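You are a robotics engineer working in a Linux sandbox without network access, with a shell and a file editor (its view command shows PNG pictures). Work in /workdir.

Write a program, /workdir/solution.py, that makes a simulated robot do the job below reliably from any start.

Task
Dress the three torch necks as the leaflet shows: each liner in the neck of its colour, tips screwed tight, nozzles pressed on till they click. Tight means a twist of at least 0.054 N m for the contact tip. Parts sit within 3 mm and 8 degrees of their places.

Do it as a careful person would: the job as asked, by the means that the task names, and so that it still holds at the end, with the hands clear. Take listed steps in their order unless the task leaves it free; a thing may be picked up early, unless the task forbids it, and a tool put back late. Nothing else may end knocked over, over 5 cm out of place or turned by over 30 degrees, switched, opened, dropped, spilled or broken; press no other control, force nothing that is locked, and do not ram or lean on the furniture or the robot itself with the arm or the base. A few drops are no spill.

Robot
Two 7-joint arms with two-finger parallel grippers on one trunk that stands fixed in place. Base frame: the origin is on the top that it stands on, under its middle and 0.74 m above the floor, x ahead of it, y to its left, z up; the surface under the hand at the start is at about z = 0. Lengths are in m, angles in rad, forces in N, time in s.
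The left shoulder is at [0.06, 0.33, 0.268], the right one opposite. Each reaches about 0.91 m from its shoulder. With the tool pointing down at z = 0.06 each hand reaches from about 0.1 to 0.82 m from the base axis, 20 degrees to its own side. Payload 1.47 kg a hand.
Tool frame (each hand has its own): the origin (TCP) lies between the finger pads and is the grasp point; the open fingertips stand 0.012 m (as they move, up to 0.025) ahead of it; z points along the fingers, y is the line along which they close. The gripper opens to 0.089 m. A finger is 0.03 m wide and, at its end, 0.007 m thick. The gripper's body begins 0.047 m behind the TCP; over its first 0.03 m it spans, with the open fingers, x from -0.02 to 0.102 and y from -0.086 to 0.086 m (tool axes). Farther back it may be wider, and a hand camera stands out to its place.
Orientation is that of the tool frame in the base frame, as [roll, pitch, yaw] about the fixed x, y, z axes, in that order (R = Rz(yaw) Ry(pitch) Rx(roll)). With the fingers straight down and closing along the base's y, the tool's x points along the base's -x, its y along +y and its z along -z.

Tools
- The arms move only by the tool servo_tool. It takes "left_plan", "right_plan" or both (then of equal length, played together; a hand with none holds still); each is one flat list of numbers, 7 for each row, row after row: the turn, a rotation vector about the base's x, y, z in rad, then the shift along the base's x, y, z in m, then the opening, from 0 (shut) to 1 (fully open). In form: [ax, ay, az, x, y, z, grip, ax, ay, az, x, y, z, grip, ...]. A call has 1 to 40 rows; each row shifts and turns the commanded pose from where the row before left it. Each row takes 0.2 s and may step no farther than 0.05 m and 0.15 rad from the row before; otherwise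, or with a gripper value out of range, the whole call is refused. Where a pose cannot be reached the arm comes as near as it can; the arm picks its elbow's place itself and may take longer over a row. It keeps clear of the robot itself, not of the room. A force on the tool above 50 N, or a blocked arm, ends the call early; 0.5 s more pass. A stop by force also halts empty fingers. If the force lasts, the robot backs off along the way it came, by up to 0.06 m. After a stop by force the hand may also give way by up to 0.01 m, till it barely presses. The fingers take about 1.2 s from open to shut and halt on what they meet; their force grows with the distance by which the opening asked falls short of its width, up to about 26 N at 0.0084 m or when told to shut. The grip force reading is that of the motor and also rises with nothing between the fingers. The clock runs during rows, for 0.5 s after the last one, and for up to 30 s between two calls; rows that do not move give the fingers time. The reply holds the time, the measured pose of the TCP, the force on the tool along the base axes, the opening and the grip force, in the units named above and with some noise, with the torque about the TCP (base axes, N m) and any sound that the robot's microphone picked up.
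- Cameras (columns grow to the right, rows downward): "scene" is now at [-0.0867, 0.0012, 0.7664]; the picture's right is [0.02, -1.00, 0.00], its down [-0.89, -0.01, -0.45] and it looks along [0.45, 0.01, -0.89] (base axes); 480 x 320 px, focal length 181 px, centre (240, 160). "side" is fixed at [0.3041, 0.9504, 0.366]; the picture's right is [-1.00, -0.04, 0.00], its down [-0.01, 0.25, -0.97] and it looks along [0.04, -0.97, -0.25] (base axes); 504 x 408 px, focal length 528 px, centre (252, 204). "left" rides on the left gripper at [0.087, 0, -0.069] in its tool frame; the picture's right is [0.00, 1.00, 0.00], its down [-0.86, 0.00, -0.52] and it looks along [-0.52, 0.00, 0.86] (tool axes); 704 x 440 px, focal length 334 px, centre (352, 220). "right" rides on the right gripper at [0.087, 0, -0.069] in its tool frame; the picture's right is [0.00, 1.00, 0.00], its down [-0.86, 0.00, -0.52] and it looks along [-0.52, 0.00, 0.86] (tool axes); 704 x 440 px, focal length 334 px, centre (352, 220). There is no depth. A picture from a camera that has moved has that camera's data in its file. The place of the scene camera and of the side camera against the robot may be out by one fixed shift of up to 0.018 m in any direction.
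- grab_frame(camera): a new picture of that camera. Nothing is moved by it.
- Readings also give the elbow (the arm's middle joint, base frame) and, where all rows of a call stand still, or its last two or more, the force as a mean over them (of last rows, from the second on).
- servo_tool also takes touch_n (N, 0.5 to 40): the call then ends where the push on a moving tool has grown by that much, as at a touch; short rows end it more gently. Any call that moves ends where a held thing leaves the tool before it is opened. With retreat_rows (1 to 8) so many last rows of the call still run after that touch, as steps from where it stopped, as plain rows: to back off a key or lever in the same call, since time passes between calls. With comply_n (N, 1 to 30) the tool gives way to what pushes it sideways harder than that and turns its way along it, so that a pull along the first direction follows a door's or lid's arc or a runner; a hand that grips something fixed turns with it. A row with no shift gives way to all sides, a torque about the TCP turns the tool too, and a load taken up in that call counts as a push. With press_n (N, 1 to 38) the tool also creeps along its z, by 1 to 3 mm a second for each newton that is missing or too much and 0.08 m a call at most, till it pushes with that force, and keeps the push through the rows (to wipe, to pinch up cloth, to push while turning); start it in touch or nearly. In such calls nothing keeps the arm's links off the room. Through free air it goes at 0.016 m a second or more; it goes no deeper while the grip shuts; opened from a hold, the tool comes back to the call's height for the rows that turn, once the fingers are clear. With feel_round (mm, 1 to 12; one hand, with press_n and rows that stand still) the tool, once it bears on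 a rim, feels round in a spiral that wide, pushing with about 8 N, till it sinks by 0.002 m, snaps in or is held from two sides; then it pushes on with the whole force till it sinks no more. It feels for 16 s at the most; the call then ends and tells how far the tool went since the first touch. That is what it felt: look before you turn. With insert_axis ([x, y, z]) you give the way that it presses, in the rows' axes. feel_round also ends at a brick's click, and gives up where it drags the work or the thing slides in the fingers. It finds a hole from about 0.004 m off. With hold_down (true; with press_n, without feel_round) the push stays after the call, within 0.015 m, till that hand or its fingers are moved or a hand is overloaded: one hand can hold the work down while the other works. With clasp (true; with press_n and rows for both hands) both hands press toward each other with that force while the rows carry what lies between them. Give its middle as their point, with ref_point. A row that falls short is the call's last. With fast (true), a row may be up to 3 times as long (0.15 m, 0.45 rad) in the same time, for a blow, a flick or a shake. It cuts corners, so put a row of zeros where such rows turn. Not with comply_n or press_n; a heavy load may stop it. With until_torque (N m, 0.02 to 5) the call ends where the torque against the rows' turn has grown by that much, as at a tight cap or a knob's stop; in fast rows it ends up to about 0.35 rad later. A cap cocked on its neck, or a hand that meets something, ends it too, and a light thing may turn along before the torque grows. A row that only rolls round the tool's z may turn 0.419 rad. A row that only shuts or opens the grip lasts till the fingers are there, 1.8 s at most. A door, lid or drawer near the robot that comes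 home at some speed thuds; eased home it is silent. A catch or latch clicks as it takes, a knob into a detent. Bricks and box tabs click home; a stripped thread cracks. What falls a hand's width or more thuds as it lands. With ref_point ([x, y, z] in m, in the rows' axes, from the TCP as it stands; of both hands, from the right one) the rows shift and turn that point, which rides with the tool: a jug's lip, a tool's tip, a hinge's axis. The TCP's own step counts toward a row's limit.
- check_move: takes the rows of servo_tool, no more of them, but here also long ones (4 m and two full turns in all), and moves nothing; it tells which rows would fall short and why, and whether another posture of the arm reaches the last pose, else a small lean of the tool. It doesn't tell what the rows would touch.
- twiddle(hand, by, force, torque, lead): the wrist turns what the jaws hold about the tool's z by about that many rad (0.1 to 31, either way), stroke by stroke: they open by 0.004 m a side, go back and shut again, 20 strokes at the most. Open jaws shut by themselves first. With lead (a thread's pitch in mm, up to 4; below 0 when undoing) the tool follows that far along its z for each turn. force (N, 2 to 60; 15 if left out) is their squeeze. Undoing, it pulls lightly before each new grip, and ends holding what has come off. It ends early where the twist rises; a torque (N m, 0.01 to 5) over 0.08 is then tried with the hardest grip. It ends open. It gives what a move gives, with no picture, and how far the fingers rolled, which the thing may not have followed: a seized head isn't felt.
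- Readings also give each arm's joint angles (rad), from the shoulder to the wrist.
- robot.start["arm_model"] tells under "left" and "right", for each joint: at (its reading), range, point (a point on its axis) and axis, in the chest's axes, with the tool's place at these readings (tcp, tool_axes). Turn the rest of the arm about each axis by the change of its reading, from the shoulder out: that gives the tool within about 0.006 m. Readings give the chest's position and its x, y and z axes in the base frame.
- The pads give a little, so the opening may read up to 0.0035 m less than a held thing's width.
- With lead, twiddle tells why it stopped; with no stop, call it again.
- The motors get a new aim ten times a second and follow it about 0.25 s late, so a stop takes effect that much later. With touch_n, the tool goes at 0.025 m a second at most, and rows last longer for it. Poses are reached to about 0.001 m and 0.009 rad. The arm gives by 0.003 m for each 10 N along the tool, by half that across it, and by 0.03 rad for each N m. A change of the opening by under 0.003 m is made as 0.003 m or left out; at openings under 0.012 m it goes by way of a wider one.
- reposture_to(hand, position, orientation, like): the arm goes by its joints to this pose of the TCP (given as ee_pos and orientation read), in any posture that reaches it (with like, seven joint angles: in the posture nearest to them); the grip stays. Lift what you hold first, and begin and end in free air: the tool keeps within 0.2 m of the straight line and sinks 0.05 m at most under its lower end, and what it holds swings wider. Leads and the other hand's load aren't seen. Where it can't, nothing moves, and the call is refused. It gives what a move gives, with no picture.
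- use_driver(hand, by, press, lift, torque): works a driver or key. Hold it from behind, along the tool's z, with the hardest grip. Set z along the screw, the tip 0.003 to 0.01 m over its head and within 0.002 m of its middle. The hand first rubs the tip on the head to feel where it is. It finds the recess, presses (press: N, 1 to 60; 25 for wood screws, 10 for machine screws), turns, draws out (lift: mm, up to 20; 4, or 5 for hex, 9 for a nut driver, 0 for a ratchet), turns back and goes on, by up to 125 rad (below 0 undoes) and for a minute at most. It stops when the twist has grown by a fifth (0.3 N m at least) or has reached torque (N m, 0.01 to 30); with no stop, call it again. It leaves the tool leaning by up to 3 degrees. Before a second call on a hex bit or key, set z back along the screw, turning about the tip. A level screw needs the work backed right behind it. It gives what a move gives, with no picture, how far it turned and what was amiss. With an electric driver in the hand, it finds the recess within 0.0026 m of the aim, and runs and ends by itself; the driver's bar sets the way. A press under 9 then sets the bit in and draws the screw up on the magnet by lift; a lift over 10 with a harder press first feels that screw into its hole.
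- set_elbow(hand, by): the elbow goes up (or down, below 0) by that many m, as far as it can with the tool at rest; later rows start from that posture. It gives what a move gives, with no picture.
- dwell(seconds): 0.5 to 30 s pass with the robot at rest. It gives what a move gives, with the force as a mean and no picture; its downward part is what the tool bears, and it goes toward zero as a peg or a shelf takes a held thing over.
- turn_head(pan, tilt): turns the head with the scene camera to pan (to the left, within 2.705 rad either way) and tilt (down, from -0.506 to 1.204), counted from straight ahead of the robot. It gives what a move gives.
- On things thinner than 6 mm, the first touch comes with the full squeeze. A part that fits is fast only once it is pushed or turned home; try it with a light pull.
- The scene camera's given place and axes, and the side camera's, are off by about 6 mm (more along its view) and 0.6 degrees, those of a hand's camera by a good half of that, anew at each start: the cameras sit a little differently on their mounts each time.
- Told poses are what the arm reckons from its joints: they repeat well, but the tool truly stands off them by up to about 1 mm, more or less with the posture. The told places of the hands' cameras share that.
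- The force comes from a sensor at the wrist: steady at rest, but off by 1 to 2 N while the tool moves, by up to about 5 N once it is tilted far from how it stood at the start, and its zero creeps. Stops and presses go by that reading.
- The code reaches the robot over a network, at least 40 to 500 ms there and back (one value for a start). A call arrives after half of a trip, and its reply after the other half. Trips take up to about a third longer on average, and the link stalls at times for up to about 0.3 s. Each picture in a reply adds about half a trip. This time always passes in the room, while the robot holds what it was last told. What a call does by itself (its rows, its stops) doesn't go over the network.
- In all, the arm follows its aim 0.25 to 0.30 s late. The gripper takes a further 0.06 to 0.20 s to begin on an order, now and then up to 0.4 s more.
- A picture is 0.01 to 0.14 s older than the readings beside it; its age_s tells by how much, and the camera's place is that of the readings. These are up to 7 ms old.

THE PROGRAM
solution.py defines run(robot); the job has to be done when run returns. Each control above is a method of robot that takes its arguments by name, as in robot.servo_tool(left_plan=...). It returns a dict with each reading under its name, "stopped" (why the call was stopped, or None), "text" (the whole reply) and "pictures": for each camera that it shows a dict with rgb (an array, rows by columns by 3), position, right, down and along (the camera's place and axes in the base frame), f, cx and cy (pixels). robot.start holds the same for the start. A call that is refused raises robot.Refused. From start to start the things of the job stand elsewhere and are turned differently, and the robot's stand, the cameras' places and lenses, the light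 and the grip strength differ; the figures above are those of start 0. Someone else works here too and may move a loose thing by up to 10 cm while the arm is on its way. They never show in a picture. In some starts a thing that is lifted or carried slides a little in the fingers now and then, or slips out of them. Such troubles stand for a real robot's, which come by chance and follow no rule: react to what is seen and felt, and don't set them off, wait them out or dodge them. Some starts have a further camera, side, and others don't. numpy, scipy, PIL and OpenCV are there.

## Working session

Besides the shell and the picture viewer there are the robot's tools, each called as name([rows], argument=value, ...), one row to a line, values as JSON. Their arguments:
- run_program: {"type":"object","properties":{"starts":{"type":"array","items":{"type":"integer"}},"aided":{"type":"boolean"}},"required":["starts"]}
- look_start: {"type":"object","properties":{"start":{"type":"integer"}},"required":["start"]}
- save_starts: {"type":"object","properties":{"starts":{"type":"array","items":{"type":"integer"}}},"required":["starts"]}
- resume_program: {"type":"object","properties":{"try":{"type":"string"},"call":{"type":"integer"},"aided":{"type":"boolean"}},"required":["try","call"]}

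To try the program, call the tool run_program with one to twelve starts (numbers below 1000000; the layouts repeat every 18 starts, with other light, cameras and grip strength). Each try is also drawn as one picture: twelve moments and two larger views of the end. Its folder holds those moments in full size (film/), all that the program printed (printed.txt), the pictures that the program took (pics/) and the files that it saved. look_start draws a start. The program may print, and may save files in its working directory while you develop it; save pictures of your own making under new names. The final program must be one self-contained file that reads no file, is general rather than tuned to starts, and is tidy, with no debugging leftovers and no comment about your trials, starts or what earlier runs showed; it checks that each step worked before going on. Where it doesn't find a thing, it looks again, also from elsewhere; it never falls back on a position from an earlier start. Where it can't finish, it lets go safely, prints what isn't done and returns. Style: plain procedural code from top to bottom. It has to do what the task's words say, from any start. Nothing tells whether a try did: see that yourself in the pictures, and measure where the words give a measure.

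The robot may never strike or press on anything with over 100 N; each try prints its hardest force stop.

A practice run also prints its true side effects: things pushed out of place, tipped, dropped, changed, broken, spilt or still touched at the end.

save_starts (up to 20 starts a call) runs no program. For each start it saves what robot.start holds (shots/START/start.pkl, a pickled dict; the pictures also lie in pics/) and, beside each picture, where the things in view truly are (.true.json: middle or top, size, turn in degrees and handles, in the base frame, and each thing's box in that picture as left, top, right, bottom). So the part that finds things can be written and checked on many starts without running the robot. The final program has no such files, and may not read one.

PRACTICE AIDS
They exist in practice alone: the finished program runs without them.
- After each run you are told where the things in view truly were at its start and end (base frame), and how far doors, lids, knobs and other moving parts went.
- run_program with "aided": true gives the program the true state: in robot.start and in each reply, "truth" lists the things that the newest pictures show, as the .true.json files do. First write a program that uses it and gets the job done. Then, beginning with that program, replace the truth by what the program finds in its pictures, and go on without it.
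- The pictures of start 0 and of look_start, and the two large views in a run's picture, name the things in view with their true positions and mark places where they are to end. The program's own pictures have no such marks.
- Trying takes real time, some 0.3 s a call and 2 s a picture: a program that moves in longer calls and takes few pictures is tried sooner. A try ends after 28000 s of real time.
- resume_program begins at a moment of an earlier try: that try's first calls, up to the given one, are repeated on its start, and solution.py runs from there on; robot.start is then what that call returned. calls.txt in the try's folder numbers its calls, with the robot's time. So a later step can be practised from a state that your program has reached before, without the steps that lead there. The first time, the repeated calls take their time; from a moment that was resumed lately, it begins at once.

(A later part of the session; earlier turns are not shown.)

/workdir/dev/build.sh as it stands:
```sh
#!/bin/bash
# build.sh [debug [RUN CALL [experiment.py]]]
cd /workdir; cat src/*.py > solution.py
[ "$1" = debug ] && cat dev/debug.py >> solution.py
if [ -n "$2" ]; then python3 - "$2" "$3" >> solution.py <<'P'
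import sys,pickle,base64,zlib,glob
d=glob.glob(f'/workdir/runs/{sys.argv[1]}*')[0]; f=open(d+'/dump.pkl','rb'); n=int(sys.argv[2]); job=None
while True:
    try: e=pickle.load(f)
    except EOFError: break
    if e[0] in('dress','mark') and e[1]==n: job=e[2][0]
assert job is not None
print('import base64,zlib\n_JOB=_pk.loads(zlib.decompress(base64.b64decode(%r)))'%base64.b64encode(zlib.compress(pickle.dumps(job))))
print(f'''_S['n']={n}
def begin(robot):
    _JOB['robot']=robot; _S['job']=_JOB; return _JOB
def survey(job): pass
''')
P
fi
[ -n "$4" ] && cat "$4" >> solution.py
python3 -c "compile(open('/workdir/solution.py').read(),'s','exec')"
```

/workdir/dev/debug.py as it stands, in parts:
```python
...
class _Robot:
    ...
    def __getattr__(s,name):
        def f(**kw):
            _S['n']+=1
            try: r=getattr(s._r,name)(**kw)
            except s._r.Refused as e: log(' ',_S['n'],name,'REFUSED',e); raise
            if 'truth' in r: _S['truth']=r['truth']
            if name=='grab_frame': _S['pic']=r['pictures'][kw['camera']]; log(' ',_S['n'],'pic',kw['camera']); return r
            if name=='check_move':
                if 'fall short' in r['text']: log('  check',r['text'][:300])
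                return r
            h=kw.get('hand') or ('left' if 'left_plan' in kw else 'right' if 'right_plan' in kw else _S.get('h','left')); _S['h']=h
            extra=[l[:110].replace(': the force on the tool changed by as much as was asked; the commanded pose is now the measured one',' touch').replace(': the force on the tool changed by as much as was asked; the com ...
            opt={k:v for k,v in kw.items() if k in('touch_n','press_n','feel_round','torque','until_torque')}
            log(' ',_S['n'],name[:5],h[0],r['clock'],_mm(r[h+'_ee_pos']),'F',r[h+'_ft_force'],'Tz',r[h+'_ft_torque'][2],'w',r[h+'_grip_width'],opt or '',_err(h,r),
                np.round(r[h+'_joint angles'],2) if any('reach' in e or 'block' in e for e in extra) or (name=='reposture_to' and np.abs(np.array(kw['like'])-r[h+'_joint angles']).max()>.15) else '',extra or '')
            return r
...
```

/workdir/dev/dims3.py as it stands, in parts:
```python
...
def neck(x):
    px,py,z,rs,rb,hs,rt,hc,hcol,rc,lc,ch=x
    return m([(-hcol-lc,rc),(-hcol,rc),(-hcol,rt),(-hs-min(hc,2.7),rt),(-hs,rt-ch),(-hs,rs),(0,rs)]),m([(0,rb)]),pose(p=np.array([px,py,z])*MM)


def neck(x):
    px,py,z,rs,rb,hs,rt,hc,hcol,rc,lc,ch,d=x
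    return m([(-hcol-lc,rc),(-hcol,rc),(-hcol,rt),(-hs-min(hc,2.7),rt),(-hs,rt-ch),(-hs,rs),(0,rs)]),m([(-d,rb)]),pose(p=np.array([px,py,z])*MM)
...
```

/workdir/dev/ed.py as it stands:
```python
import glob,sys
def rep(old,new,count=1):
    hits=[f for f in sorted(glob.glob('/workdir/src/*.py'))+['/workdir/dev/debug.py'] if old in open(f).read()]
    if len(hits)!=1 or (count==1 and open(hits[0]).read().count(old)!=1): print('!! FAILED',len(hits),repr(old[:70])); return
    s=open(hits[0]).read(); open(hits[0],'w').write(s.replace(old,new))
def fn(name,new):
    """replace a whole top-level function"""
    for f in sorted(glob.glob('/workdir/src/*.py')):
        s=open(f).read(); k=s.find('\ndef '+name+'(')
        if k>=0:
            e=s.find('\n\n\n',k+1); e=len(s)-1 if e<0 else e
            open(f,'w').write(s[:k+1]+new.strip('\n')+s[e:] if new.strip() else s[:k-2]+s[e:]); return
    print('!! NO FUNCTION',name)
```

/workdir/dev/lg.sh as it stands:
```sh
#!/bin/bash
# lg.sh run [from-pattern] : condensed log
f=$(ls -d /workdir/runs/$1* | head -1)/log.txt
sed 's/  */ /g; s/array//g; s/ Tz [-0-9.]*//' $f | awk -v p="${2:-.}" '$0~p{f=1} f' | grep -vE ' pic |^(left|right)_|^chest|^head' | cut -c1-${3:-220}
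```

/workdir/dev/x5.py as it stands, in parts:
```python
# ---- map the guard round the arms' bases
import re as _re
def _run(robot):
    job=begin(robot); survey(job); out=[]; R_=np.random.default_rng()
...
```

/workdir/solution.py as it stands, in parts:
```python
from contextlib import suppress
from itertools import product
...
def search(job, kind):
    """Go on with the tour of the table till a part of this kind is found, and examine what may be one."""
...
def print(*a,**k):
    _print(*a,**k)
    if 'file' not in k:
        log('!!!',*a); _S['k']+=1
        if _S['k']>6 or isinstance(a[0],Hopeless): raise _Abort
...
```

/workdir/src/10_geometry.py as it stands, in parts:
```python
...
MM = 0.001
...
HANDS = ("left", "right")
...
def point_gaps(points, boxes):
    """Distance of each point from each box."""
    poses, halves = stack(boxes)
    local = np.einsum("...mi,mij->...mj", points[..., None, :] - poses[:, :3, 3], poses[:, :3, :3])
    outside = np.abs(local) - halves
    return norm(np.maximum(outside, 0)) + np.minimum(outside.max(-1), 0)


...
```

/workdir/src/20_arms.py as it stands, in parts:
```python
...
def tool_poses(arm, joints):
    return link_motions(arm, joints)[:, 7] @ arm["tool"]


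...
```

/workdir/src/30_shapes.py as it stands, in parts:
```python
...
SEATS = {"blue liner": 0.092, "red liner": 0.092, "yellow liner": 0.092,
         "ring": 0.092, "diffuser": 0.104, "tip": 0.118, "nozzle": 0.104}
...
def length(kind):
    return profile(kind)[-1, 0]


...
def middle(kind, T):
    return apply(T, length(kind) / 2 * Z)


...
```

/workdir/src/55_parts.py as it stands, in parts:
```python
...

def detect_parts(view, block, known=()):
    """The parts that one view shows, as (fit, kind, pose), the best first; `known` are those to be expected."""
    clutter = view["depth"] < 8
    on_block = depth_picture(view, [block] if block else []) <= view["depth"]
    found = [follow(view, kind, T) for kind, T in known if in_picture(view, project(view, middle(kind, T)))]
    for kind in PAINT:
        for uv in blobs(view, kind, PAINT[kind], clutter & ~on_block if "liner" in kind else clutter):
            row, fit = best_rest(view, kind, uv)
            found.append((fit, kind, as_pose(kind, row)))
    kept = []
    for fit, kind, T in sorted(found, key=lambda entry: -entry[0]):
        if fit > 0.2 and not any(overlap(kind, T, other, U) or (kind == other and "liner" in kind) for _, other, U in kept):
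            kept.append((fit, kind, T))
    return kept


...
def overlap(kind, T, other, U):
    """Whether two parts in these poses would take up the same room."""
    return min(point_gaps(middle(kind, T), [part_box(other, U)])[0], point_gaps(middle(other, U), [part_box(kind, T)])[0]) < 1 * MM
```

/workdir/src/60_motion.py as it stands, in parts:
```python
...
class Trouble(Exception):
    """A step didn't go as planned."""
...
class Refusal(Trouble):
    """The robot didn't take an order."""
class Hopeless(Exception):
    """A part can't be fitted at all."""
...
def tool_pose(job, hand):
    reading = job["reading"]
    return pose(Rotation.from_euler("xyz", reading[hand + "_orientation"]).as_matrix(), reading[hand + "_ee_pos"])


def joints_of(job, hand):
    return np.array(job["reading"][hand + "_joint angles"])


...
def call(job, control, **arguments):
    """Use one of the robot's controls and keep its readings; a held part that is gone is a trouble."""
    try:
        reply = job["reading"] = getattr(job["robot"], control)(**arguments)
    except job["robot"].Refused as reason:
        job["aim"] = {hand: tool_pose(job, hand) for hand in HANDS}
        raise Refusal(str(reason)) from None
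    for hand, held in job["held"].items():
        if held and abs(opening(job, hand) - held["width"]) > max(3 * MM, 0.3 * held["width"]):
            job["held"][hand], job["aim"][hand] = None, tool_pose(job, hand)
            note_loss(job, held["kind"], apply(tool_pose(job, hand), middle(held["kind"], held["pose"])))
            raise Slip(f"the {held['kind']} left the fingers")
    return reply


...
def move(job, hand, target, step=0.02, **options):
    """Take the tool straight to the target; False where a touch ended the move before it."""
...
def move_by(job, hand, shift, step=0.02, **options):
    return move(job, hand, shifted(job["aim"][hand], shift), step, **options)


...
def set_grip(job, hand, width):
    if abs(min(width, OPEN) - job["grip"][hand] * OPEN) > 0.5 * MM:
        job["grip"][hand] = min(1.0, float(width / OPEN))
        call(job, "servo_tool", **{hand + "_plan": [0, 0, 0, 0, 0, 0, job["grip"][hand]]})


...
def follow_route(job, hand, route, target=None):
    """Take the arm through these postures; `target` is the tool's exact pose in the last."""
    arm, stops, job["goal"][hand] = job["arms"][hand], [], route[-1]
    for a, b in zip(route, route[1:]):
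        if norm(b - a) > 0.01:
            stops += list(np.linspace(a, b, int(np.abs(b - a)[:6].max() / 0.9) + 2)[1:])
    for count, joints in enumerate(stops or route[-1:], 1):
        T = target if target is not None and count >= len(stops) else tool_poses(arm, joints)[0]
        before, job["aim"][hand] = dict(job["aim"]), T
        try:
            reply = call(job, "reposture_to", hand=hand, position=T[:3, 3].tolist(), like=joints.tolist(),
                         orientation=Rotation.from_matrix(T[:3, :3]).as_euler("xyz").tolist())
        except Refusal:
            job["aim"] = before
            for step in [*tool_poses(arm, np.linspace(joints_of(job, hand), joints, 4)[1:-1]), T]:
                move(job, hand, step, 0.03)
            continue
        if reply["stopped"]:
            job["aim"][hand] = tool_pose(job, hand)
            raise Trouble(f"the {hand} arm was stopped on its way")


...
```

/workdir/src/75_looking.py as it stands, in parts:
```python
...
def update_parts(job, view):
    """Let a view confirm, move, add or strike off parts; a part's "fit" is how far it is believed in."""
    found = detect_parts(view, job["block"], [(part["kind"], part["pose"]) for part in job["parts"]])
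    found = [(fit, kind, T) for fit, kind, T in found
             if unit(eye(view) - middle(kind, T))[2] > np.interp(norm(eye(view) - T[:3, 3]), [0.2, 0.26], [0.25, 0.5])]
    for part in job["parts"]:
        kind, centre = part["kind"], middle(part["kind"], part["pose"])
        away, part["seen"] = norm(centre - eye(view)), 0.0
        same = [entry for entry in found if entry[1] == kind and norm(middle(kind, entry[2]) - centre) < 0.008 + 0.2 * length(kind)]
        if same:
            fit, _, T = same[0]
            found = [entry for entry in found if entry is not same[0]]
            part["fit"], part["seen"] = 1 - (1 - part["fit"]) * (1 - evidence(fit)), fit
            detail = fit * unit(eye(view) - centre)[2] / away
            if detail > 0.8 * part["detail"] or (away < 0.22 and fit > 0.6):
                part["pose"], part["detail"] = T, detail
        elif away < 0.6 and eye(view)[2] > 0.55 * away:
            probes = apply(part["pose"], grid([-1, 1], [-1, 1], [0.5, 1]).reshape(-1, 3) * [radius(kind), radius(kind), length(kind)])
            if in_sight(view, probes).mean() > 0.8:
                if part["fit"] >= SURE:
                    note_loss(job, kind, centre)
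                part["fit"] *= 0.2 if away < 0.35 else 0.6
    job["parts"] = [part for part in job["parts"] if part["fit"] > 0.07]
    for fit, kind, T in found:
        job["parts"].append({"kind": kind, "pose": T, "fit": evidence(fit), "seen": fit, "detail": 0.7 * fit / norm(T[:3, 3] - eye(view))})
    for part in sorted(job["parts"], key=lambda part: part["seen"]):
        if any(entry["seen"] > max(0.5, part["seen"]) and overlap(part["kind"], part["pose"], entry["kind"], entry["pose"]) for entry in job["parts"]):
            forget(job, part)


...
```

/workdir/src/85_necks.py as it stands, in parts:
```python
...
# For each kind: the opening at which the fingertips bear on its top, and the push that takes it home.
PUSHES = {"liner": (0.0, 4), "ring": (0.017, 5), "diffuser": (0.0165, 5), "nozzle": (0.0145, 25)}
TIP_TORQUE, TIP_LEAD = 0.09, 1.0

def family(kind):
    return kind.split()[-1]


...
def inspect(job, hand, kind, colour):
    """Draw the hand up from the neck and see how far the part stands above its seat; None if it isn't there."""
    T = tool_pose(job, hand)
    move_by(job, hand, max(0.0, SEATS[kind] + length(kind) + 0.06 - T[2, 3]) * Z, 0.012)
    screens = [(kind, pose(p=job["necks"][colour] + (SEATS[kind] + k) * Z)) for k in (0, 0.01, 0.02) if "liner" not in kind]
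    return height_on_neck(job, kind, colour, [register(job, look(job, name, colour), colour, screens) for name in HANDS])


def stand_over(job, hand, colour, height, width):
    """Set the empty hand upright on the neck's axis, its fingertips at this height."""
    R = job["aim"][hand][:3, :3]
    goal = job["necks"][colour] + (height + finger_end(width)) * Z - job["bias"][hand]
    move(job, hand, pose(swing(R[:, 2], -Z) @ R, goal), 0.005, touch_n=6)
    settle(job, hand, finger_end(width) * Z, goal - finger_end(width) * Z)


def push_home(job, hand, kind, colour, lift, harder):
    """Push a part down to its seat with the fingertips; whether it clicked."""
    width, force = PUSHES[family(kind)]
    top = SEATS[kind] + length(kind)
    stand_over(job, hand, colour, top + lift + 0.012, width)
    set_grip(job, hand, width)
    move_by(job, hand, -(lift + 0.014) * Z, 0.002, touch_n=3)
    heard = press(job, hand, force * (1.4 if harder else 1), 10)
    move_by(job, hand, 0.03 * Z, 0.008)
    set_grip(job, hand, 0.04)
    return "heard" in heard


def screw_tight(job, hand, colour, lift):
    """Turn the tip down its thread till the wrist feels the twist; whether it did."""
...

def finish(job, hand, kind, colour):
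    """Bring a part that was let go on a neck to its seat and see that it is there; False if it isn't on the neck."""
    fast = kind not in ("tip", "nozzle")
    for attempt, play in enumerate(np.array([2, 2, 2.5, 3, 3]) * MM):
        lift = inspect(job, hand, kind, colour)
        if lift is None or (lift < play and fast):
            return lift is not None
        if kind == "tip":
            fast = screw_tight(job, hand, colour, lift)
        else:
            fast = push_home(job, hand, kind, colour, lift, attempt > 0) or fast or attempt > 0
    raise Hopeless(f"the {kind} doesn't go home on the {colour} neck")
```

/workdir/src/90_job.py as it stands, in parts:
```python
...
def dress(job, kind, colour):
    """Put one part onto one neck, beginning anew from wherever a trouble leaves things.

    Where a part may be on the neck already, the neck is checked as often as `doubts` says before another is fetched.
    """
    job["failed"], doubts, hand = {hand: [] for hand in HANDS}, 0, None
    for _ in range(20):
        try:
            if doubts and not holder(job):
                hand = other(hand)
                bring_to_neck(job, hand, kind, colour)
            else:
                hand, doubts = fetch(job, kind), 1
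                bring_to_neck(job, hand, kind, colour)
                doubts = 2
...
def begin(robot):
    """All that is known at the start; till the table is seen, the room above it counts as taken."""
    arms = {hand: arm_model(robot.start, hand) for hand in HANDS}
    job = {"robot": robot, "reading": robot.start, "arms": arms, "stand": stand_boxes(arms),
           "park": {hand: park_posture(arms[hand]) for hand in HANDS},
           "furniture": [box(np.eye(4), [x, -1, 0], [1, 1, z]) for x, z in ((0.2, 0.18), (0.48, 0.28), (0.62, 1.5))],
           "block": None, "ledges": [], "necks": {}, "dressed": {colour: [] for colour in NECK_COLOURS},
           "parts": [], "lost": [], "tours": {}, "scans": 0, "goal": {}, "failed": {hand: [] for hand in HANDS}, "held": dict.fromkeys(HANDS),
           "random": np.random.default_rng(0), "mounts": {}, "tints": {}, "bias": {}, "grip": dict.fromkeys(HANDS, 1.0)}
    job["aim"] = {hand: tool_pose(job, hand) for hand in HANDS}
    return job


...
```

```bash
cd /workdir; cat > /tmp/e.py <<'E'
exec(open('/workdir/dev/ed.py').read())
fn('push_home','''
def push_home(job, hand, kind, colour, lift, attempt):
    """Push a part slowly down to its seat with the fingertips, harder with each attempt."""
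    width, force = PUSHES[family(kind)]
    force *= min(1 + 0.5 * attempt, 2)
    stand_over(job, hand, colour, SEATS[kind] + length(kind) + lift + 0.012, width)
    set_grip(job, hand, width)
    move_by(job, hand, -(lift + 0.014) * Z, 0.002, touch_n=3)
    move_by(job, hand, -(max(lift, 0) + 4 * MM + force * GIVE) * Z, 0.0006, touch_n=force)
    move_by(job, hand, 0.03 * Z, 0.008)
    set_grip(job, hand, 0.04)
''')
fn('finish','''
def finish(job, hand, kind, colour):
    """Bring a part that was let go on a neck to its seat and see that it is there; False if it isn't on the neck."""
    fast = {"tip": False, "nozzle": job["clicked"]}.get(kind, True)
    for attempt, play in enumerate(np.array([2, 2, 2.5, 3, 3]) * MM):
        lift = inspect(job, hand, kind, colour)
        if lift is None or (lift < play and fast):
            return lift is not None
        if kind == "tip":
            fast = screw_tight(job, hand, colour, lift)
        else:
            push_home(job, hand, kind, colour, lift, attempt)
            fast = fast or job["clicked"] or attempt > 1
    raise Hopeless(f"the {kind} doesn't go home on the {colour} neck")
''')
rep('"nozzle": (0.0145, 25)}\nTIP_TORQUE, TIP_LEAD = 0.09, 1.0','"nozzle": (0.0145, 17)}\nTIP_TORQUE, TIP_LEAD = 0.09, 1.0\n# How far the arm gives along the tool for each newton.\nGIVE = 0.3 * MM')
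fn('press','''
def press(job, hand, force, **options):
    """Push straight down with this force."""
    call(job, "servo_tool", **{hand + "_plan": [0, 0, 0, 0, 0, 0, job["grip"][hand]] * 5}, press_n=force, **options)
    job["aim"][hand] = tool_pose(job, hand)
''')
rep('''        raise Refusal(str(reason)) from None
''','''        raise Refusal(str(reason)) from None
    job["clicked"] |= any(sound in reply["text"].partition("heard")[2].split("\\n")[0] for sound in ("snap", "click"))
''')
rep('''    job["failed"], doubts, hand = {hand: [] for hand in HANDS}, 0, None
''','''    job["failed"], job["clicked"], doubts, hand = {hand: [] for hand in HANDS}, False, 0, None
''')
rep('''"scans": 0, "goal": {},''','''"scans": 0, "clicked": False, "goal": {},''')
rep('''            for step in [*tool_poses(arm, np.linspace(joints_of(job, hand), joints, 4)[1:-1]), T]:
                move(job, hand, step, 0.03)
            continue
        if reply["stopped"]:
            job["aim"][hand] = tool_pose(job, hand)
            raise Trouble(f"the {hand} arm was stopped on its way")
''','''            for step in [*tool_poses(arm, np.linspace(joints_of(job, hand), joints, 4)[1:-1]), T]:
                move(job, hand, step, 0.03)
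        if job["reading"]["stopped"] or np.abs(joints_of(job, hand) - joints).max() > 1.5:
            job["aim"][hand] = tool_pose(job, hand)
            raise Trouble(f"the {hand} arm didn't keep to its way")
''')
rep('''            reply = call(job, "reposture_to", hand=hand, position=T[:3, 3].tolist(), like=joints.tolist(),
                         orientation=''','''            call(job, "reposture_to", hand=hand, position=T[:3, 3].tolist(), like=joints.tolist(),
                 orientation=''')
rep('def detect_parts(view, block, known=()):','def detect_parts(view, block, plate, known):')
rep('''        if fit > 0.2 and not any(overlap(kind, T, other, U) or (kind == other and "liner" in kind) for _, other, U in kept):
            kept.append((fit, kind, T))''','''        taken = any(overlap(kind, T, other, U) or (kind == other and "liner" in kind) for _, other, U in kept)
        edge_of_plate = kind == "blue liner" and point_gaps(middle(kind, T), [plate])[0] < 1.5 * MM
        if fit > 0.2 and not taken and not edge_of_plate:
            kept.append((fit, kind, T))''')
rep('detect_parts(view, job["block"], [(part','detect_parts(view, job["block"], job["furniture"][0], [(part')
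rep('''np.round(r[h+'_joint angles'],2) if any''','''(np.round(r[h+'_joint angles'],2),np.round(kw.get('like',0),2)) if any''')
E
python3 /tmp/e.py; grep -n "heard" runs/024_start58/calls.txt | head -3; grep -h -B0 "=====.*nozzle" runs/024_start58/log.txt runs/024_start19/log.txt;  grep -n "press(" src/*.py
```

```text
===== nozzle blue after call 534 cpu 114 wall 1334
--
===== nozzle red after call 597 cpu 123 wall 1451
--
===== nozzle yellow after call 660 cpu 130 wall 1580
--
===== nozzle blue after call 556 cpu 125 wall 1327
--
===== nozzle red after call 618 cpu 136 wall 1438
--
===== nozzle yellow after call 687 cpu 148 wall 1560
src/80_handling.py:232:        with suppress(Trouble):
src/85_necks.py:90:def press(job, hand, force, **options):
src/85_necks.py:102:            press(job, hand, 8, feel_round=3)
src/85_necks.py:113:                press(job, hand, 6)
src/90_job.py:38:        with suppress(Trouble):
```

```bash
cd /workdir; cat > /tmp/e.py <<'E'
exec(open('/workdir/dev/ed.py').read())
rep('''any(sound in reply["text"].partition("heard")[2].split("\\n")[0] for sound in ("snap", "click"))''','''bool(re.search("heard.*(snap|click)", reply["text"]))''')
rep('from contextlib import suppress','import re\nfrom contextlib import suppress')
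E
python3 /tmp/e.py; dev/build.sh debug 024_start58 534; tail -5 solution.py | cut -c1-100
```

```text
_S['n']=534
def begin(robot):
    _JOB['robot']=robot; _S['job']=_JOB; return _JOB
def survey(job): pass
```

resume_program(try="024_start58", call=534, aided=true)

```text
start 58: the program ran to its end; ended at 1602 s after 197 calls; force stops 0; side effects: none; picture: runs/025_start58/film.png
truly, at the start (base frame, m): blue wire liner middle [0.305, 0.25, 0.029], turned -90.0 degrees; insulator ring middle [0.243, 0.178, 0.006], turned -11.0 degrees; gas diffuser middle [0.329, 0.065, 0.007], turned 32.0 degrees; red wire liner middle [0.305, 0.2, 0.029], turned -90.0 degrees; insulator ring middle [0.097, 0.07, 0.006], turned -75.0 degrees; gas diffuser middle [0.101, 0.202, 0.007], turned -28.0 degrees; yellow wire liner middle [0.305, 0.3, 0.029], turned -90.0 degrees; insulator ring middle [0.174, 0.055, 0.006], turned -98.0 degrees; gas diffuser middle [0.244, 0.224, 0.007], turned 72.0 degrees; contact tip middle [0.185, -0.212, 0.006], turned -167.0 degrees; plated nozzle middle [0.393, -0.383, 0.013], turned 155.0 degrees; contact tip middle [0.369, -0.208, 0.006], turned 164.0 degrees; plated nozzle middle [0.249, -0.319, 0.013], turned 27.0 degrees; contact tip middle [0.342, 0.013, 0.006], turned -43.0 degrees; plated nozzle middle [0.087, -0.074, 0.013], turned 174.0 degrees; leaflet middle [0.525, -0.084, 0.133], turned -93.0 degrees
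truly, at the end (base frame, m): blue wire liner middle [0.239, 0.086, 0.117], turned -33.0 degrees; insulator ring middle [0.24, 0.085, 0.098], turned 98.0 degrees; gas diffuser middle [0.24, 0.0, 0.111], turned -147.0 degrees; red wire liner middle [0.24, 0.0, 0.117], turned -75.0 degrees; insulator ring middle [0.241, 0.0, 0.098], turned -86.0 degrees; gas diffuser middle [0.24, -0.085, 0.111], turned 159.0 degrees; yellow wire liner middle [0.241, -0.085, 0.117], turned 38.0 degrees; insulator ring middle [0.24, -0.085, 0.098], turned -91.0 degrees; gas diffuser middle [0.239, 0.085, 0.111], turned 63.0 degrees; contact tip middle [0.24, 0.0, 0.137], turned -126.0 degrees; plated nozzle middle [0.24, 0.0, 0.131], turned 102.0 degrees; contact tip middle [0.24, 0.085, 0.137], turned 93.0 degrees; plated nozzle middle [0.24, -0.085, 0.131], turned 88.0 degrees; contact tip middle [0.24, -0.085, 0.137], turned -120.0 degrees; plated nozzle middle [0.24, 0.085, 0.131], turned -100.0 degrees
All three necks are dressed.
```

```bash
cd /workdir; dev/lg.sh 025 . 200 | grep -E -A9 'push_home' | grep -vE 'w 0.039' | cut -c1-250;  grep -E 'lift|lowered' runs/025*/log.txt
```

```text
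push_home right nozzle blue 0.007115638321442288
 589 servo r 1328.8 [239.6 84.8 200.3] F [0.4, 0.4, 0.4] w 0.038 {'touch_n': 6} e [ 0.4 -0. -1.2] [ 4. 2. -0.] 
 590 servo r 1330.4 [239.5 84.9 200.5] F [0.3, 0.7, 0.4] w 0.0149 e [ 0.3 0.1 -1. ] [ 4. 1. -0.] 
 591 servo r 1332.8 [239.9 85.4 190. ] F [0.3, 0.3, 0.9] w 0.0149 {'touch_n': 3} e [0.7 0.6 9.6] [ 4. 1. -0.] ['stopped in row 8 (right hand): the force on the tool changed by as much as was asked; th
 592 servo r 1339.6 [239.9 85.3 182.4] F [0.5, -0.1, 1.8] w 0.0152 {'touch_n': 17.0} e [0.7 0.5 8.6] [ 2. 2. -0.] ['heard: snap', 'stopped in row 28 (right hand): the force on the tool changed by as m
 593 servo r 1341.3 [239.9 84.8 212.4] F [0.3, 0.5, 0.4] w 0.0149 e [ 0.7 -0. -0. ] [ 6. 1. -0.] 
 lift -0.4 | truth d=[-1.2 -0.6 0. ] tilt 1 yaw -100.0 z [0.104, 0.158]
===== nozzle red after call 597 cpu 8 wall 827
--
push_home left nozzle red 0.007297644202548834
 655 servo l 1450.5 [240.6 1. 202.1] F [-1.0, -0.3, -0.3] w 0.038 {'touch_n': 6} e [ 0.5 -0.5 0.2] [-3. -3. -0.] 
 656 servo l 1452.1 [240.6 0.8 202. ] F [-0.9, -0.2, -0.3] w 0.0149 e [ 0.5 -0.7 0.1] [ 6. -2. 0.] 
 657 servo l 1454.9 [240.9 0.7 188.9] F [-0.9, -0.2, -0.4] w 0.0149 {'touch_n': 3} e [ 0.8 -0.8 8.3] [ 6. -2. 0.] ['stopped in row 10 (left hand): the force on the tool changed by as much as was asked
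 658 servo l 1461.1 [240.4 0.1 182.9] F [-1.2, 0.0, 1.0] w 0.0149 {'touch_n': 17.0} e [ 0.3 -1.4 10.4] [ 8. -2. 0.] ['heard: snap', 'stopped in row 26 (left hand): the force on the tool changed by as 
 659 servo l 1462.8 [240.3 0.7 213.2] F [-0.8, -0.3, -0.5] w 0.0149 e [ 0.2 -0.8 0.3] [ 1. -6. -0.] 
 lift -0.0 | truth d=[-0.5 -1.7 0. ] tilt 1 yaw 102.0 z [0.104, 0.158]
===== nozzle yellow after call 663 cpu 17 wall 908
--
push_home left nozzle yellow 0.00550661846414109
 716 servo l 1568.2 [238.7 -84.6 200.4] F [-0.8, -0.6, -0.4] w 0.0363 {'touch_n': 6} e [-0.5 -0.7 0.2] [-8. -4. -0.] 
 717 servo l 1569.7 [238.9 -84.4 200.2] F [-0.9, -0.4, -0.5] w 0.0145 e [-0.3 -0.5 -0. ] [-8. -4. 2.] 
 718 servo l 1572.2 [239.2 -84.5 188.9] F [-1.0, -0.1, -0.1] w 0.0145 {'touch_n': 3} e [-0. -0.6 8.2] [-6. -4. 2.] ['stopped in row 8 (left hand): the force on the tool changed by as much as was asked
 719 servo l 1578.1 [240.2 -85.4 182.9] F [-1.5, 3.1, 14.3] w 0.0149 {'touch_n': 17.0} e [ 1. -1.5 8.6] [-9. -6. 2.] ['heard: snap']
 720 servo l 1579.8 [238.8 -84. 204.4] F [-0.9, -0.3, -0.7] w 0.0145 e [-0.4 -0.1 0.1] [-8. -4. 2.] 
 721 servo l 1581.3 [238.9 -84.1 204.3] F [-0.8, -0.4, -0.5] w 0.0403 e [-0.3 -0.2 0. ] [-8. -4. 2.] 
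 722 servo l 1582.7 [238.7 -84.2 217.1] F [-0.8, -0.4, -0.8] w 0.0403 e [-0.5 -0.3 -0.9] [-8. -4. 2.] 
 lift -0.6 | truth d=[ 0.2 -1.2 0. ] tilt 1 yaw 88.0 z [0.104, 0.158]
make_safe
   lowered to [241.1  85.7 112. ] | truth d=[-2.1 -0.7 28. ] tilt 2 yaw -100.0 z [0.112, 0.167]
   lift 7.1 | truth d=[-2.2 -0.6  8. ] tilt 2 yaw -100.0 z [0.111, 0.166]
   lift -0.4 | truth d=[-1.2 -0.6  0. ] tilt 1 yaw -100.0 z [0.104, 0.158]
   lowered to [240.2   1.8 113.7] | truth d=[-0.2 -1.8 27.3] tilt 0 yaw 102.0 z [0.113, 0.168]
   lift 7.3 | truth d=[-0.5 -1.7  7. ] tilt 0 yaw 102.0 z [0.111, 0.166]
   lift -0.0 | truth d=[-0.5 -1.7  0. ] tilt 1 yaw 102.0 z [0.104, 0.158]
   lowered to [240.3 -83.8 112.3] | truth d=[-1.3 -1.2 27.7] tilt 1 yaw 88.0 z [0.112, 0.167]
   lift 5.5 | truth d=[-0.8 -1.2  6. ] tilt 2 yaw 88.0 z [0.11, 0.165]
   lift -0.6 | truth d=[ 0.2 -1.2  0. ] tilt 1 yaw 88.0 z [0.104, 0.158]
```

```bash
cd /workdir; cat > /tmp/e.py <<'E'
exec(open('/workdir/dev/ed.py').read())
rep('# How far the arm gives along the tool for each newton.\nGIVE = 0.3 * MM','# How far arm and fingers give along the tool for each newton.\nGIVE = 0.6 * MM')
E
python3 /tmp/e.py; cat src/40_vision.py src/45_colours.py; dev/build.sh; awk 'length>125{print FILENAME": "FNR": "length}' src/*.py | wc -l; python3 -c "import pyflakes" ; python3 -c "import black"
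```

```text
# ---------------------------------------------------------------- pictures and edges

CAMERA = pose(turn(-0.54314 * Y) @ turn(np.pi / 2 * Z), [0.08665, 0, -0.0697])


def make_view(picture, mount, width):
    """A hand camera's picture with the camera's and the tool's pose."""
    axes = turn(rotvec(np.array([picture["right"], picture["down"], picture["along"]]).T))
    tool = pose(axes, picture["position"]) @ inverse(CAMERA)
    rgb = cv2.GaussianBlur(np.asarray(picture["rgb"], np.float32) / 255, (0, 0), 0.6)
    return {"rgb": rgb, "tool": tool, "camera": tool @ mount, "width": width, "f": picture["f"],
            "centre": np.array([picture["cx"], picture["cy"]]) - 0.5,
            "depth": np.full(rgb.shape[:2], 9, np.float32)}


def eye(view):
    return view["camera"][:3, 3]


def project(view, points):
    q = apply(inverse(view["camera"]), points)
    return q[..., :2] / np.maximum(q[..., 2:], 1e-3) * view["f"] + view["centre"]


def rays(view, uv):
    flat = (np.asarray(uv) - view["centre"]) / view["f"]
    return unit(np.concatenate([flat, np.ones_like(flat[..., :1])], -1) @ view["camera"][:3, :3].T)


def on_level(view, uv, height):
    """Where the lines of sight through these pixels meet a level plane."""
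    along = rays(view, uv)
    return eye(view) + along * (height - eye(view)[2]) / np.minimum(along[..., 2:], -1e-3)


def in_picture(view, uv, border=3):
    return ((uv > border) & (uv < 2 * view["centre"] - border)).all(-1)


def sample(image, uv, how=cv2.INTER_LINEAR):
    flat = np.clip(uv, -9, 9999).astype(np.float32).reshape(-1, 2)
    maps = np.resize(flat, (len(flat) // 256 + 1, 256, 2))
    values = cv2.remap(image, maps, None, how, borderMode=cv2.BORDER_REPLICATE)
    return values.reshape(-1, *image.shape[2:])[:len(flat)].reshape(np.shape(uv)[:-1] + image.shape[2:])


def depth_picture(view, boxes, balls=()):
    """For each pixel, how far away the nearest of these things is."""
    rows, columns = view["rgb"].shape[:2]
    pixels = grid(np.arange(1, rows, 2) - 0.5, np.arange(1, columns, 2) - 0.5)[..., ::-1]
    directions = rays(view, pixels)
    depth = np.full(pixels.shape[:2], np.inf, np.float32)
    for T, half in boxes:
        uv = project(view, apply(T, grid(*[[-1, 1]] * 3).reshape(-1, 3) * half)) / 2
        low, high = np.clip([uv.min(0) - 1, uv.max(0) + 2], 0, 9999).astype(int)
        patch = np.s_[low[1]:high[1], low[0]:high[0]]
        depth[patch] = np.minimum(depth[patch], box_hits(eye(view), directions[patch], T, half))
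    for centre, size in balls:
        depth = np.minimum(depth, ball_hits(eye(view), directions, centre, size))
    depth = cv2.erode(np.minimum(depth, 9).astype(np.float32), np.ones((3, 3), np.uint8))
    return cv2.resize(depth, (columns, rows), interpolation=cv2.INTER_NEAREST)


def in_sight(view, points):
    """Which points lie in the picture and are hidden by nothing known."""
    uv = project(view, points)
    return in_picture(view, uv) & (norm(points - eye(view)) < sample(view["depth"], uv, cv2.INTER_NEAREST) + 2 * MM)


def image_edges(view, points, tangents):
    """Pixels of edge points, and the directions across the edges there."""
    uv = project(view, points)
    along = unit(project(view, points + tangents * 1e-4) - uv)
    return uv, along[..., ::-1] * [1, -1]


def find_edges(view, uv, normals, reach):
    """How far along each normal the likeliest edge lies, and how strong it is."""
    steps = np.arange(-reach - 1, reach + 1.01, 0.5)
    line = uv[:, None] + steps[None, :, None] * normals[:, None]
    along = (normals[:, ::-1] * [1, -1])[:, None]
    values = sum(sample(view["rgb"], line + k * along, cv2.INTER_CUBIC) for k in (-1, 0, 1)) / 3
    slope = norm(values[:, 2:] - values[:, :-2])
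    steps = steps[1:-1]
    peak = (slope[:, 1:-1] >= slope[:, :-2]) & (slope[:, 1:-1] >= slope[:, 2:])
    merit = peak * np.sqrt(slope[:, 1:-1]) * np.exp(-0.7 * (steps[1:-1] / reach) ** 2)
    best = merit.argmax(1) + 1
    a, b, c = (slope[np.arange(len(uv)), best + k] for k in (-1, 0, 1))
    return steps[best] + 0.5 * np.clip(0.5 * (a - c) / (a - 2 * b + c - 1e-9), -1, 1), b * (merit.max(1) > 0)


def fit_edges(items, spread, reaches):
    """Adjust unknowns, expected near zero within `spread`, till the items' edges lie on those in the pictures.

    An item is a view, a function that gives its edges for a pose, and a function that gives its pose for the
    unknowns. Returns the unknowns and, for each item, the share of its edges that were found.
    """
    spread = np.array(spread, float)
    x = np.zeros(len(spread))
    for reach in reaches:
        slopes, offsets, weights, counts = [np.zeros((0, len(x)))], [[]], [[]], []
        for view, edges, place in items:
            T = place(x * spread)
            points, tangents = edges(view, T)
            counts.append(len(points))
            if len(points):
                uv, normals = image_edges(view, apply(T, points), tangents @ T[:3, :3].T)
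                offset, strength = find_edges(view, uv, normals, reach)
                moved = [project(view, apply(place((x + 0.01 * d) * spread), points)) for d in np.eye(len(x))]
                slopes.append(((np.array(moved) - uv) * normals).sum(-1).T / 0.01)
                offsets.append(offset)
                weights.append(np.clip(strength / 0.04 - 0.3, 0, 1))
        J, offset, weight = np.vstack(slopes), np.concatenate(offsets), np.concatenate(weights)
        step = np.zeros(len(x))
        for _ in range(6):
            w = weight / (1 + ((offset - J @ step) / (0.2 + 0.25 * reach)) ** 2) ** 2
            step = np.linalg.solve(J.T @ (w[:, None] * J) + np.eye(len(x)), J.T @ (w * offset) - x)
        x += step
    found = np.split(weight * (np.abs(offset - J @ step) < 0.9), np.cumsum(counts)[:-1])
    return x * spread, [share.sum() / max(len(share), 12) for share in found]


def finger_edges(view, T):
    """Straight edges of the two fingers that the hand's own camera sees against the room."""
    lines = [((16, 7, -16.9), (16, 7, -5.4), 16), ((16, 2.8, -2.93), (16, 5.8, -2.93), 5),
             ((9, 0, -1.97), (-9, 0, -1.97), 16), ((-14.15, 0, -8), (-14.15, 0, -30), 16)]
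    if view["width"] < 0.06:
        lines += [((7.9, 13, -11.9), (7.9, 11.5, -11.9), 5), ((7.9, 14, -13.9), (7.9, 14, -25.9), 16)]
    points = np.vstack([np.linspace(a, b, n) for a, b, n in lines]) * MM + [0, view["width"] / 2, finger_end(view["width"])]
    tangents = np.vstack([np.tile(unit(np.subtract(b, a)), (n, 1)) for a, b, n in lines])
    return np.vstack([points, points * [1, -1, 1]]), np.vstack([tangents, tangents * [1, -1, 1]])


def camera_mount(views):
    """Where the camera truly sits on its hand, from the fingers' edges in views taken with the told mount."""
    def mount(x):
        return CAMERA @ pose(turn(x[3:]), x[:3])

    def contrast(x):
        total = 0
        for view in views:
            T = view["camera"] @ inverse(mount(x))
            points, tangents = finger_edges(view, T)
            uv, normals = image_edges(view, apply(T, points), tangents @ T[:3, :3].T)
            inner, outer = np.sort([sample(view["rgb"], uv + k * normals).max(-1) for k in (-3, 3)], axis=0)
            total += np.clip(np.log((outer + 0.02) / (inner + 0.02)), 0, 0.7).mean()
        return total

    shifts = np.arange(-8, 8.1, 1.6) * MM
    first = max((np.array([a, b, c, 0, 0, 0]) for a in shifts for b in shifts for c in shifts[1::2]), key=contrast)
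    items = [(view, finger_edges, lambda x, view=view: view["camera"] @ inverse(mount(first + x))) for view in views]
    x, found = fit_edges(items, [0.01] * 3 + [0.01] * 3, (5, 4, 3, 2, 1.5, 1.5))
    return mount(first + x), np.mean(found)


# ---------------------------------------------------------------- colours

# Ranges of lightness, red over blue and green over both, as logarithms of the ratio to the table's colour.
COLOURS = {
    "table": ((-0.7, 0.6), (-0.1, 0.1), (-0.08, 0.08)),
    "black": ((-9, -0.6), (-0.3, 0.5), (-0.2, 0.15)),
    "dark": ((-9, -0.6), (-0.3, 1.0), (-0.4, 0.15)),
    "plain": ((-9, 9), (0.13, 0.6), (-0.16, 0.1)),
    "paper": ((-0.35, 9), (0.16, 0.52), (-0.13, 0.07)),
    "copper": ((-1.2, 9), (0.55, 1.5), (-0.2, 0.06)),
    "warm": ((-9, 9), (0.82, 9), (-9, 9)),
    "wood": ((-0.6, 9), (0.55, 1.0), (-0.1, 0.09)),
    "red": ((-9, 9), (0.5, 9), (-9, -0.19)),
    "yellow": ((-9, 9), (0.6, 9), (0.17, 9)),
    "blue": ((-9, 9), (-9, -0.15), (-0.3, 0.2)),
}
PAINT = {"blue liner": "blue", "red liner": "red", "yellow liner": "yellow",
         "ring": "black", "diffuser": "plain", "tip": "copper", "nozzle": "plain"}


def table_tint(views):
    """The table's colour as this camera shows it."""
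    points = grid(np.arange(0.05, 0.5, 0.01), np.arange(-0.45, 0.45, 0.01), [0.0]).reshape(-1, 3)
    colours = [sample(view["rgb"], project(view, points))[in_sight(view, points)] for view in views]
    return np.log(np.median(np.vstack(colours), axis=0) + 0.02)


def likeness(view, colour):
    """For each pixel, from 0 to 1, how well it fits the named colour."""
    if "tones" not in view:
        r, g, b = cv2.split(np.log(view["rgb"] + 0.02) - view["tint"].astype(np.float32))
        light, warm, green = (r + g + b) / 3, r - b, g - (r + b) / 2
        table = (np.hypot(warm, green) < 0.06) & (np.abs(light) < 0.5)
        view["tones"] = [light - (np.median(light[table]) if table.mean() > 0.05 else 0), warm, green]
    if colour not in view:
        view[colour] = np.ones_like(view["tones"][0])
        for tone, (low, high), soft in zip(view["tones"], COLOURS[colour], (0.12, 0.05, 0.03)):
            view[colour] *= ramp(tone, low - soft, low + soft) * ramp(tone, high + soft, high - soft)
    return view[colour]


def colour_at(views, colour, points):
    """How well the points fit the colour in the views that show them."""
    total, count = 0, 0
    for view in views:
        seen = in_sight(view, points)
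        total = total + seen * sample(likeness(view, colour), project(view, points))
        count = count + seen
    return total / (count + 0.5)


def grain(view):
    """For each pixel, the direction across the edge there, as cosine and sine of twice its angle."""
    if "grain" not in view:
        image = cv2.GaussianBlur(np.sqrt(view["rgb"]), (0, 0), 0.5)
        dx, dy = (cv2.Sobel(image, cv2.CV_32F, *order, scale=1 / 8) for order in ((1, 0), (0, 1)))
        xx, yy, xy = ((a * b).sum(-1) for a, b in ((dx, dx), (dy, dy), (dx, dy)))
        view["grain"] = cv2.GaussianBlur(np.dstack([xx - yy, 2 * xy]) / (xx + yy + 0.018 ** 2)[..., None], (0, 0), 0.7)
    return view["grain"]
24Traceback (most recent call last):
  File "<string>", line 1, in <module>
    import pyflakes
ModuleNotFoundError: No module named 'pyflakes'
Traceback (most recent call last):
  File "<string>", line 1, in <module>
    import black
ModuleNotFoundError: No module named 'black'
```

```bash
cd /workdir; awk 'length>120{print FILENAME":"FNR": "$0}' src/*.py | sed 's/^src\///' | cut -c1-190 | wc -l; awk 'length>130{print FILENAME":"FNR": "$0}' src/*.py | sed 's/^src\///' | cut -c1-200; cat > dev/unused.py <<'E'
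import ast,collections
t=ast.parse(open('/workdir/solution.py').read())
loads=collections.Counter(n.id for n in ast.walk(t) if isinstance(n,ast.Name) and isinstance(n.ctx,ast.Load))
for n in t.body:
    names=[n.name] if isinstance(n,(ast.FunctionDef,ast.ClassDef)) else [x.id for x in ast.walk(n) if isinstance(x,ast.Name) and isinstance(x.ctx,ast.Store)] if isinstance(n,ast.Assign) else [a.asname or a.name for a in n.names] if isinstance(n,(ast.Import,ast.ImportFrom)) else []
    for m in names:
        if not loads[m]: print('unused global',m)
for f in ast.walk(t):
    if isinstance(f,ast.FunctionDef):
        L={n.id for n in ast.walk(f) if isinstance(n,ast.Name) and isinstance(n.ctx,ast.Load)}
        for m in [a.arg for a in f.args.args]+[n.id for n in ast.walk(f) if isinstance(n,ast.Name) and isinstance(n.ctx,ast.Store)]:
            if m not in L and m!='_': print('unused in',f.name,m)
import builtins
G={m for n in t.body for m in ([n.name] if isinstance(n,(ast.FunctionDef,ast.ClassDef)) else [x.id for x in ast.walk(n) if isinstance(x,ast.Name) and isinstance(x.ctx,ast.Store)] if isinstance(n,ast.Assign) else [a.asname or a.name for a in n.names] if isinstance(n,(ast.Import,ast.ImportFrom)) else [])}
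for f in t.body:
    if isinstance(f,ast.FunctionDef):
        own={a.arg for x in ast.walk(f) if isinstance(x,ast.arguments) for a in x.args+[y for y in (x.vararg,x.kwarg) if y]}|{n.id for n in ast.walk(f) if isinstance(n,ast.Name) and isinstance(n.ctx,ast.Store)}|{x.name for x in ast.walk(f) if isinstance(x,(ast.FunctionDef,ast.ExceptHandler)) and x is not f}
        for n in ast.walk(f):
            if isinstance(n,ast.Name) and n.id not in own|G and not hasattr(builtins,n.id): print('undefined',f.name,n.id)
        print(*[f'shadow {f.name}:{m}\n' for m in own&G],sep='',end='')
E
python3 dev/unused.py
```

```text
48
50_room.py:59:     bolts = [box(T @ pose(p=[x, y, 0]), [-0.007, -0.007, 0], [0.007, 0.007, 0.011]) for x, y in product((-0.014, 0.05), (-0.126, 0.126))]
55_parts.py:109:         if 0.8 < size < 6 + 6 * length(kind) / radius(kind) and away < 0.7 and eye(view)[2] > 0.4 * away and in_picture(view, uv, 12):
55_parts.py:171:     axes = [np.cos(rise) * heading(angle) + np.sin(rise) * Z for rise in (-0.4, 0, 0.4, 0.8, 1.3) for angle in np.arange(0, 6.2, 0.35)]
55_parts.py:179:     return min(point_gaps(middle(kind, T), [part_box(other, U)])[0], point_gaps(middle(other, U), [part_box(kind, T)])[0]) < 1 * MM
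60_motion.py:63:     return boxes + [part_box(kind, shifted(T, SEATS[kind] * Z)) for kind in job["dressed"][colour] if SEATS[kind] + length(kind) > STUD_TOP]
70_grasps.py:61:         cost = 1.5 * abs(lean) + 5 * abs(roll) + 16 * (share - 0.5) ** 2 + 0.5 * (closing is axis) + 3 * (tipped and not rights_it)
75_looking.py:138:         same = [entry for entry in found if entry[1] == kind and norm(middle(kind, entry[2]) - centre) < 0.008 + 0.2 * length(kind)]
75_looking.py:147:             probes = apply(part["pose"], grid([-1, 1], [-1, 1], [0.5, 1]).reshape(-1, 3) * [radius(kind), radius(kind), length(kind)])
75_looking.py:154:         job["parts"].append({"kind": kind, "pose": T, "fit": evidence(fit), "seen": fit, "detail": 0.7 * fit / norm(T[:3, 3] - eye(view))})
75_looking.py:156:         if any(entry["seen"] > max(0.5, part["seen"]) and overlap(part["kind"], part["pose"], entry["kind"], entry["pose"]) for entry in job["parts"]):
80_handling.py:152:         far, rated = rate_poses(job, taker, takes, [0, 0], -0.04 * takes[:, :3, 2], gripper_boxes(widths[0] + 0.016), boxes, body, clear=0.012)
85_necks.py:6: DEPTHS = {"liner": (0.099, 0.114), "ring": (0.104, 0.123), "diffuser": (0.106, 0.123), "tip": (0.118, 0.1245), "nozzle": (0.108, 0.116)}
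90_job.py:93:            "parts": [], "lost": [], "tours": {}, "scans": 0, "clicked": False, "goal": {}, "failed": {hand: [] for hand in HANDS}, "held": dict.fromkeys(HANDS),
unused global run
unused in finger_edges T
shadow turn:rotvec
shadow swing:b
shadow swing:a
shadow stack:b
shadow box_gaps:b
shadow box_gaps:a
shadow box_hits:b
shadow box_hits:a
shadow link_motions:a
shadow gripper_boxes:b
shadow gripper_boxes:a
shadow disc_boxes:radius
shadow inside_solid:rays
shadow find_edges:b
shadow find_edges:a
shadow finger_edges:b
shadow finger_edges:a
shadow camera_mount:b
shadow camera_mount:a
shadow likeness:b
shadow grain:b
shadow grain:a
shadow find_necks:b
shadow find_necks:a
shadow detect_parts:other
shadow overlap:other
shadow room_boxes:b
shadow move:begin
shadow steps_between:b
shadow steps_between:a
shadow grown_route:begin
shadow free_way:b
shadow free_way:begin
shadow free_way:a
shadow follow_route:b
shadow follow_route:a
```

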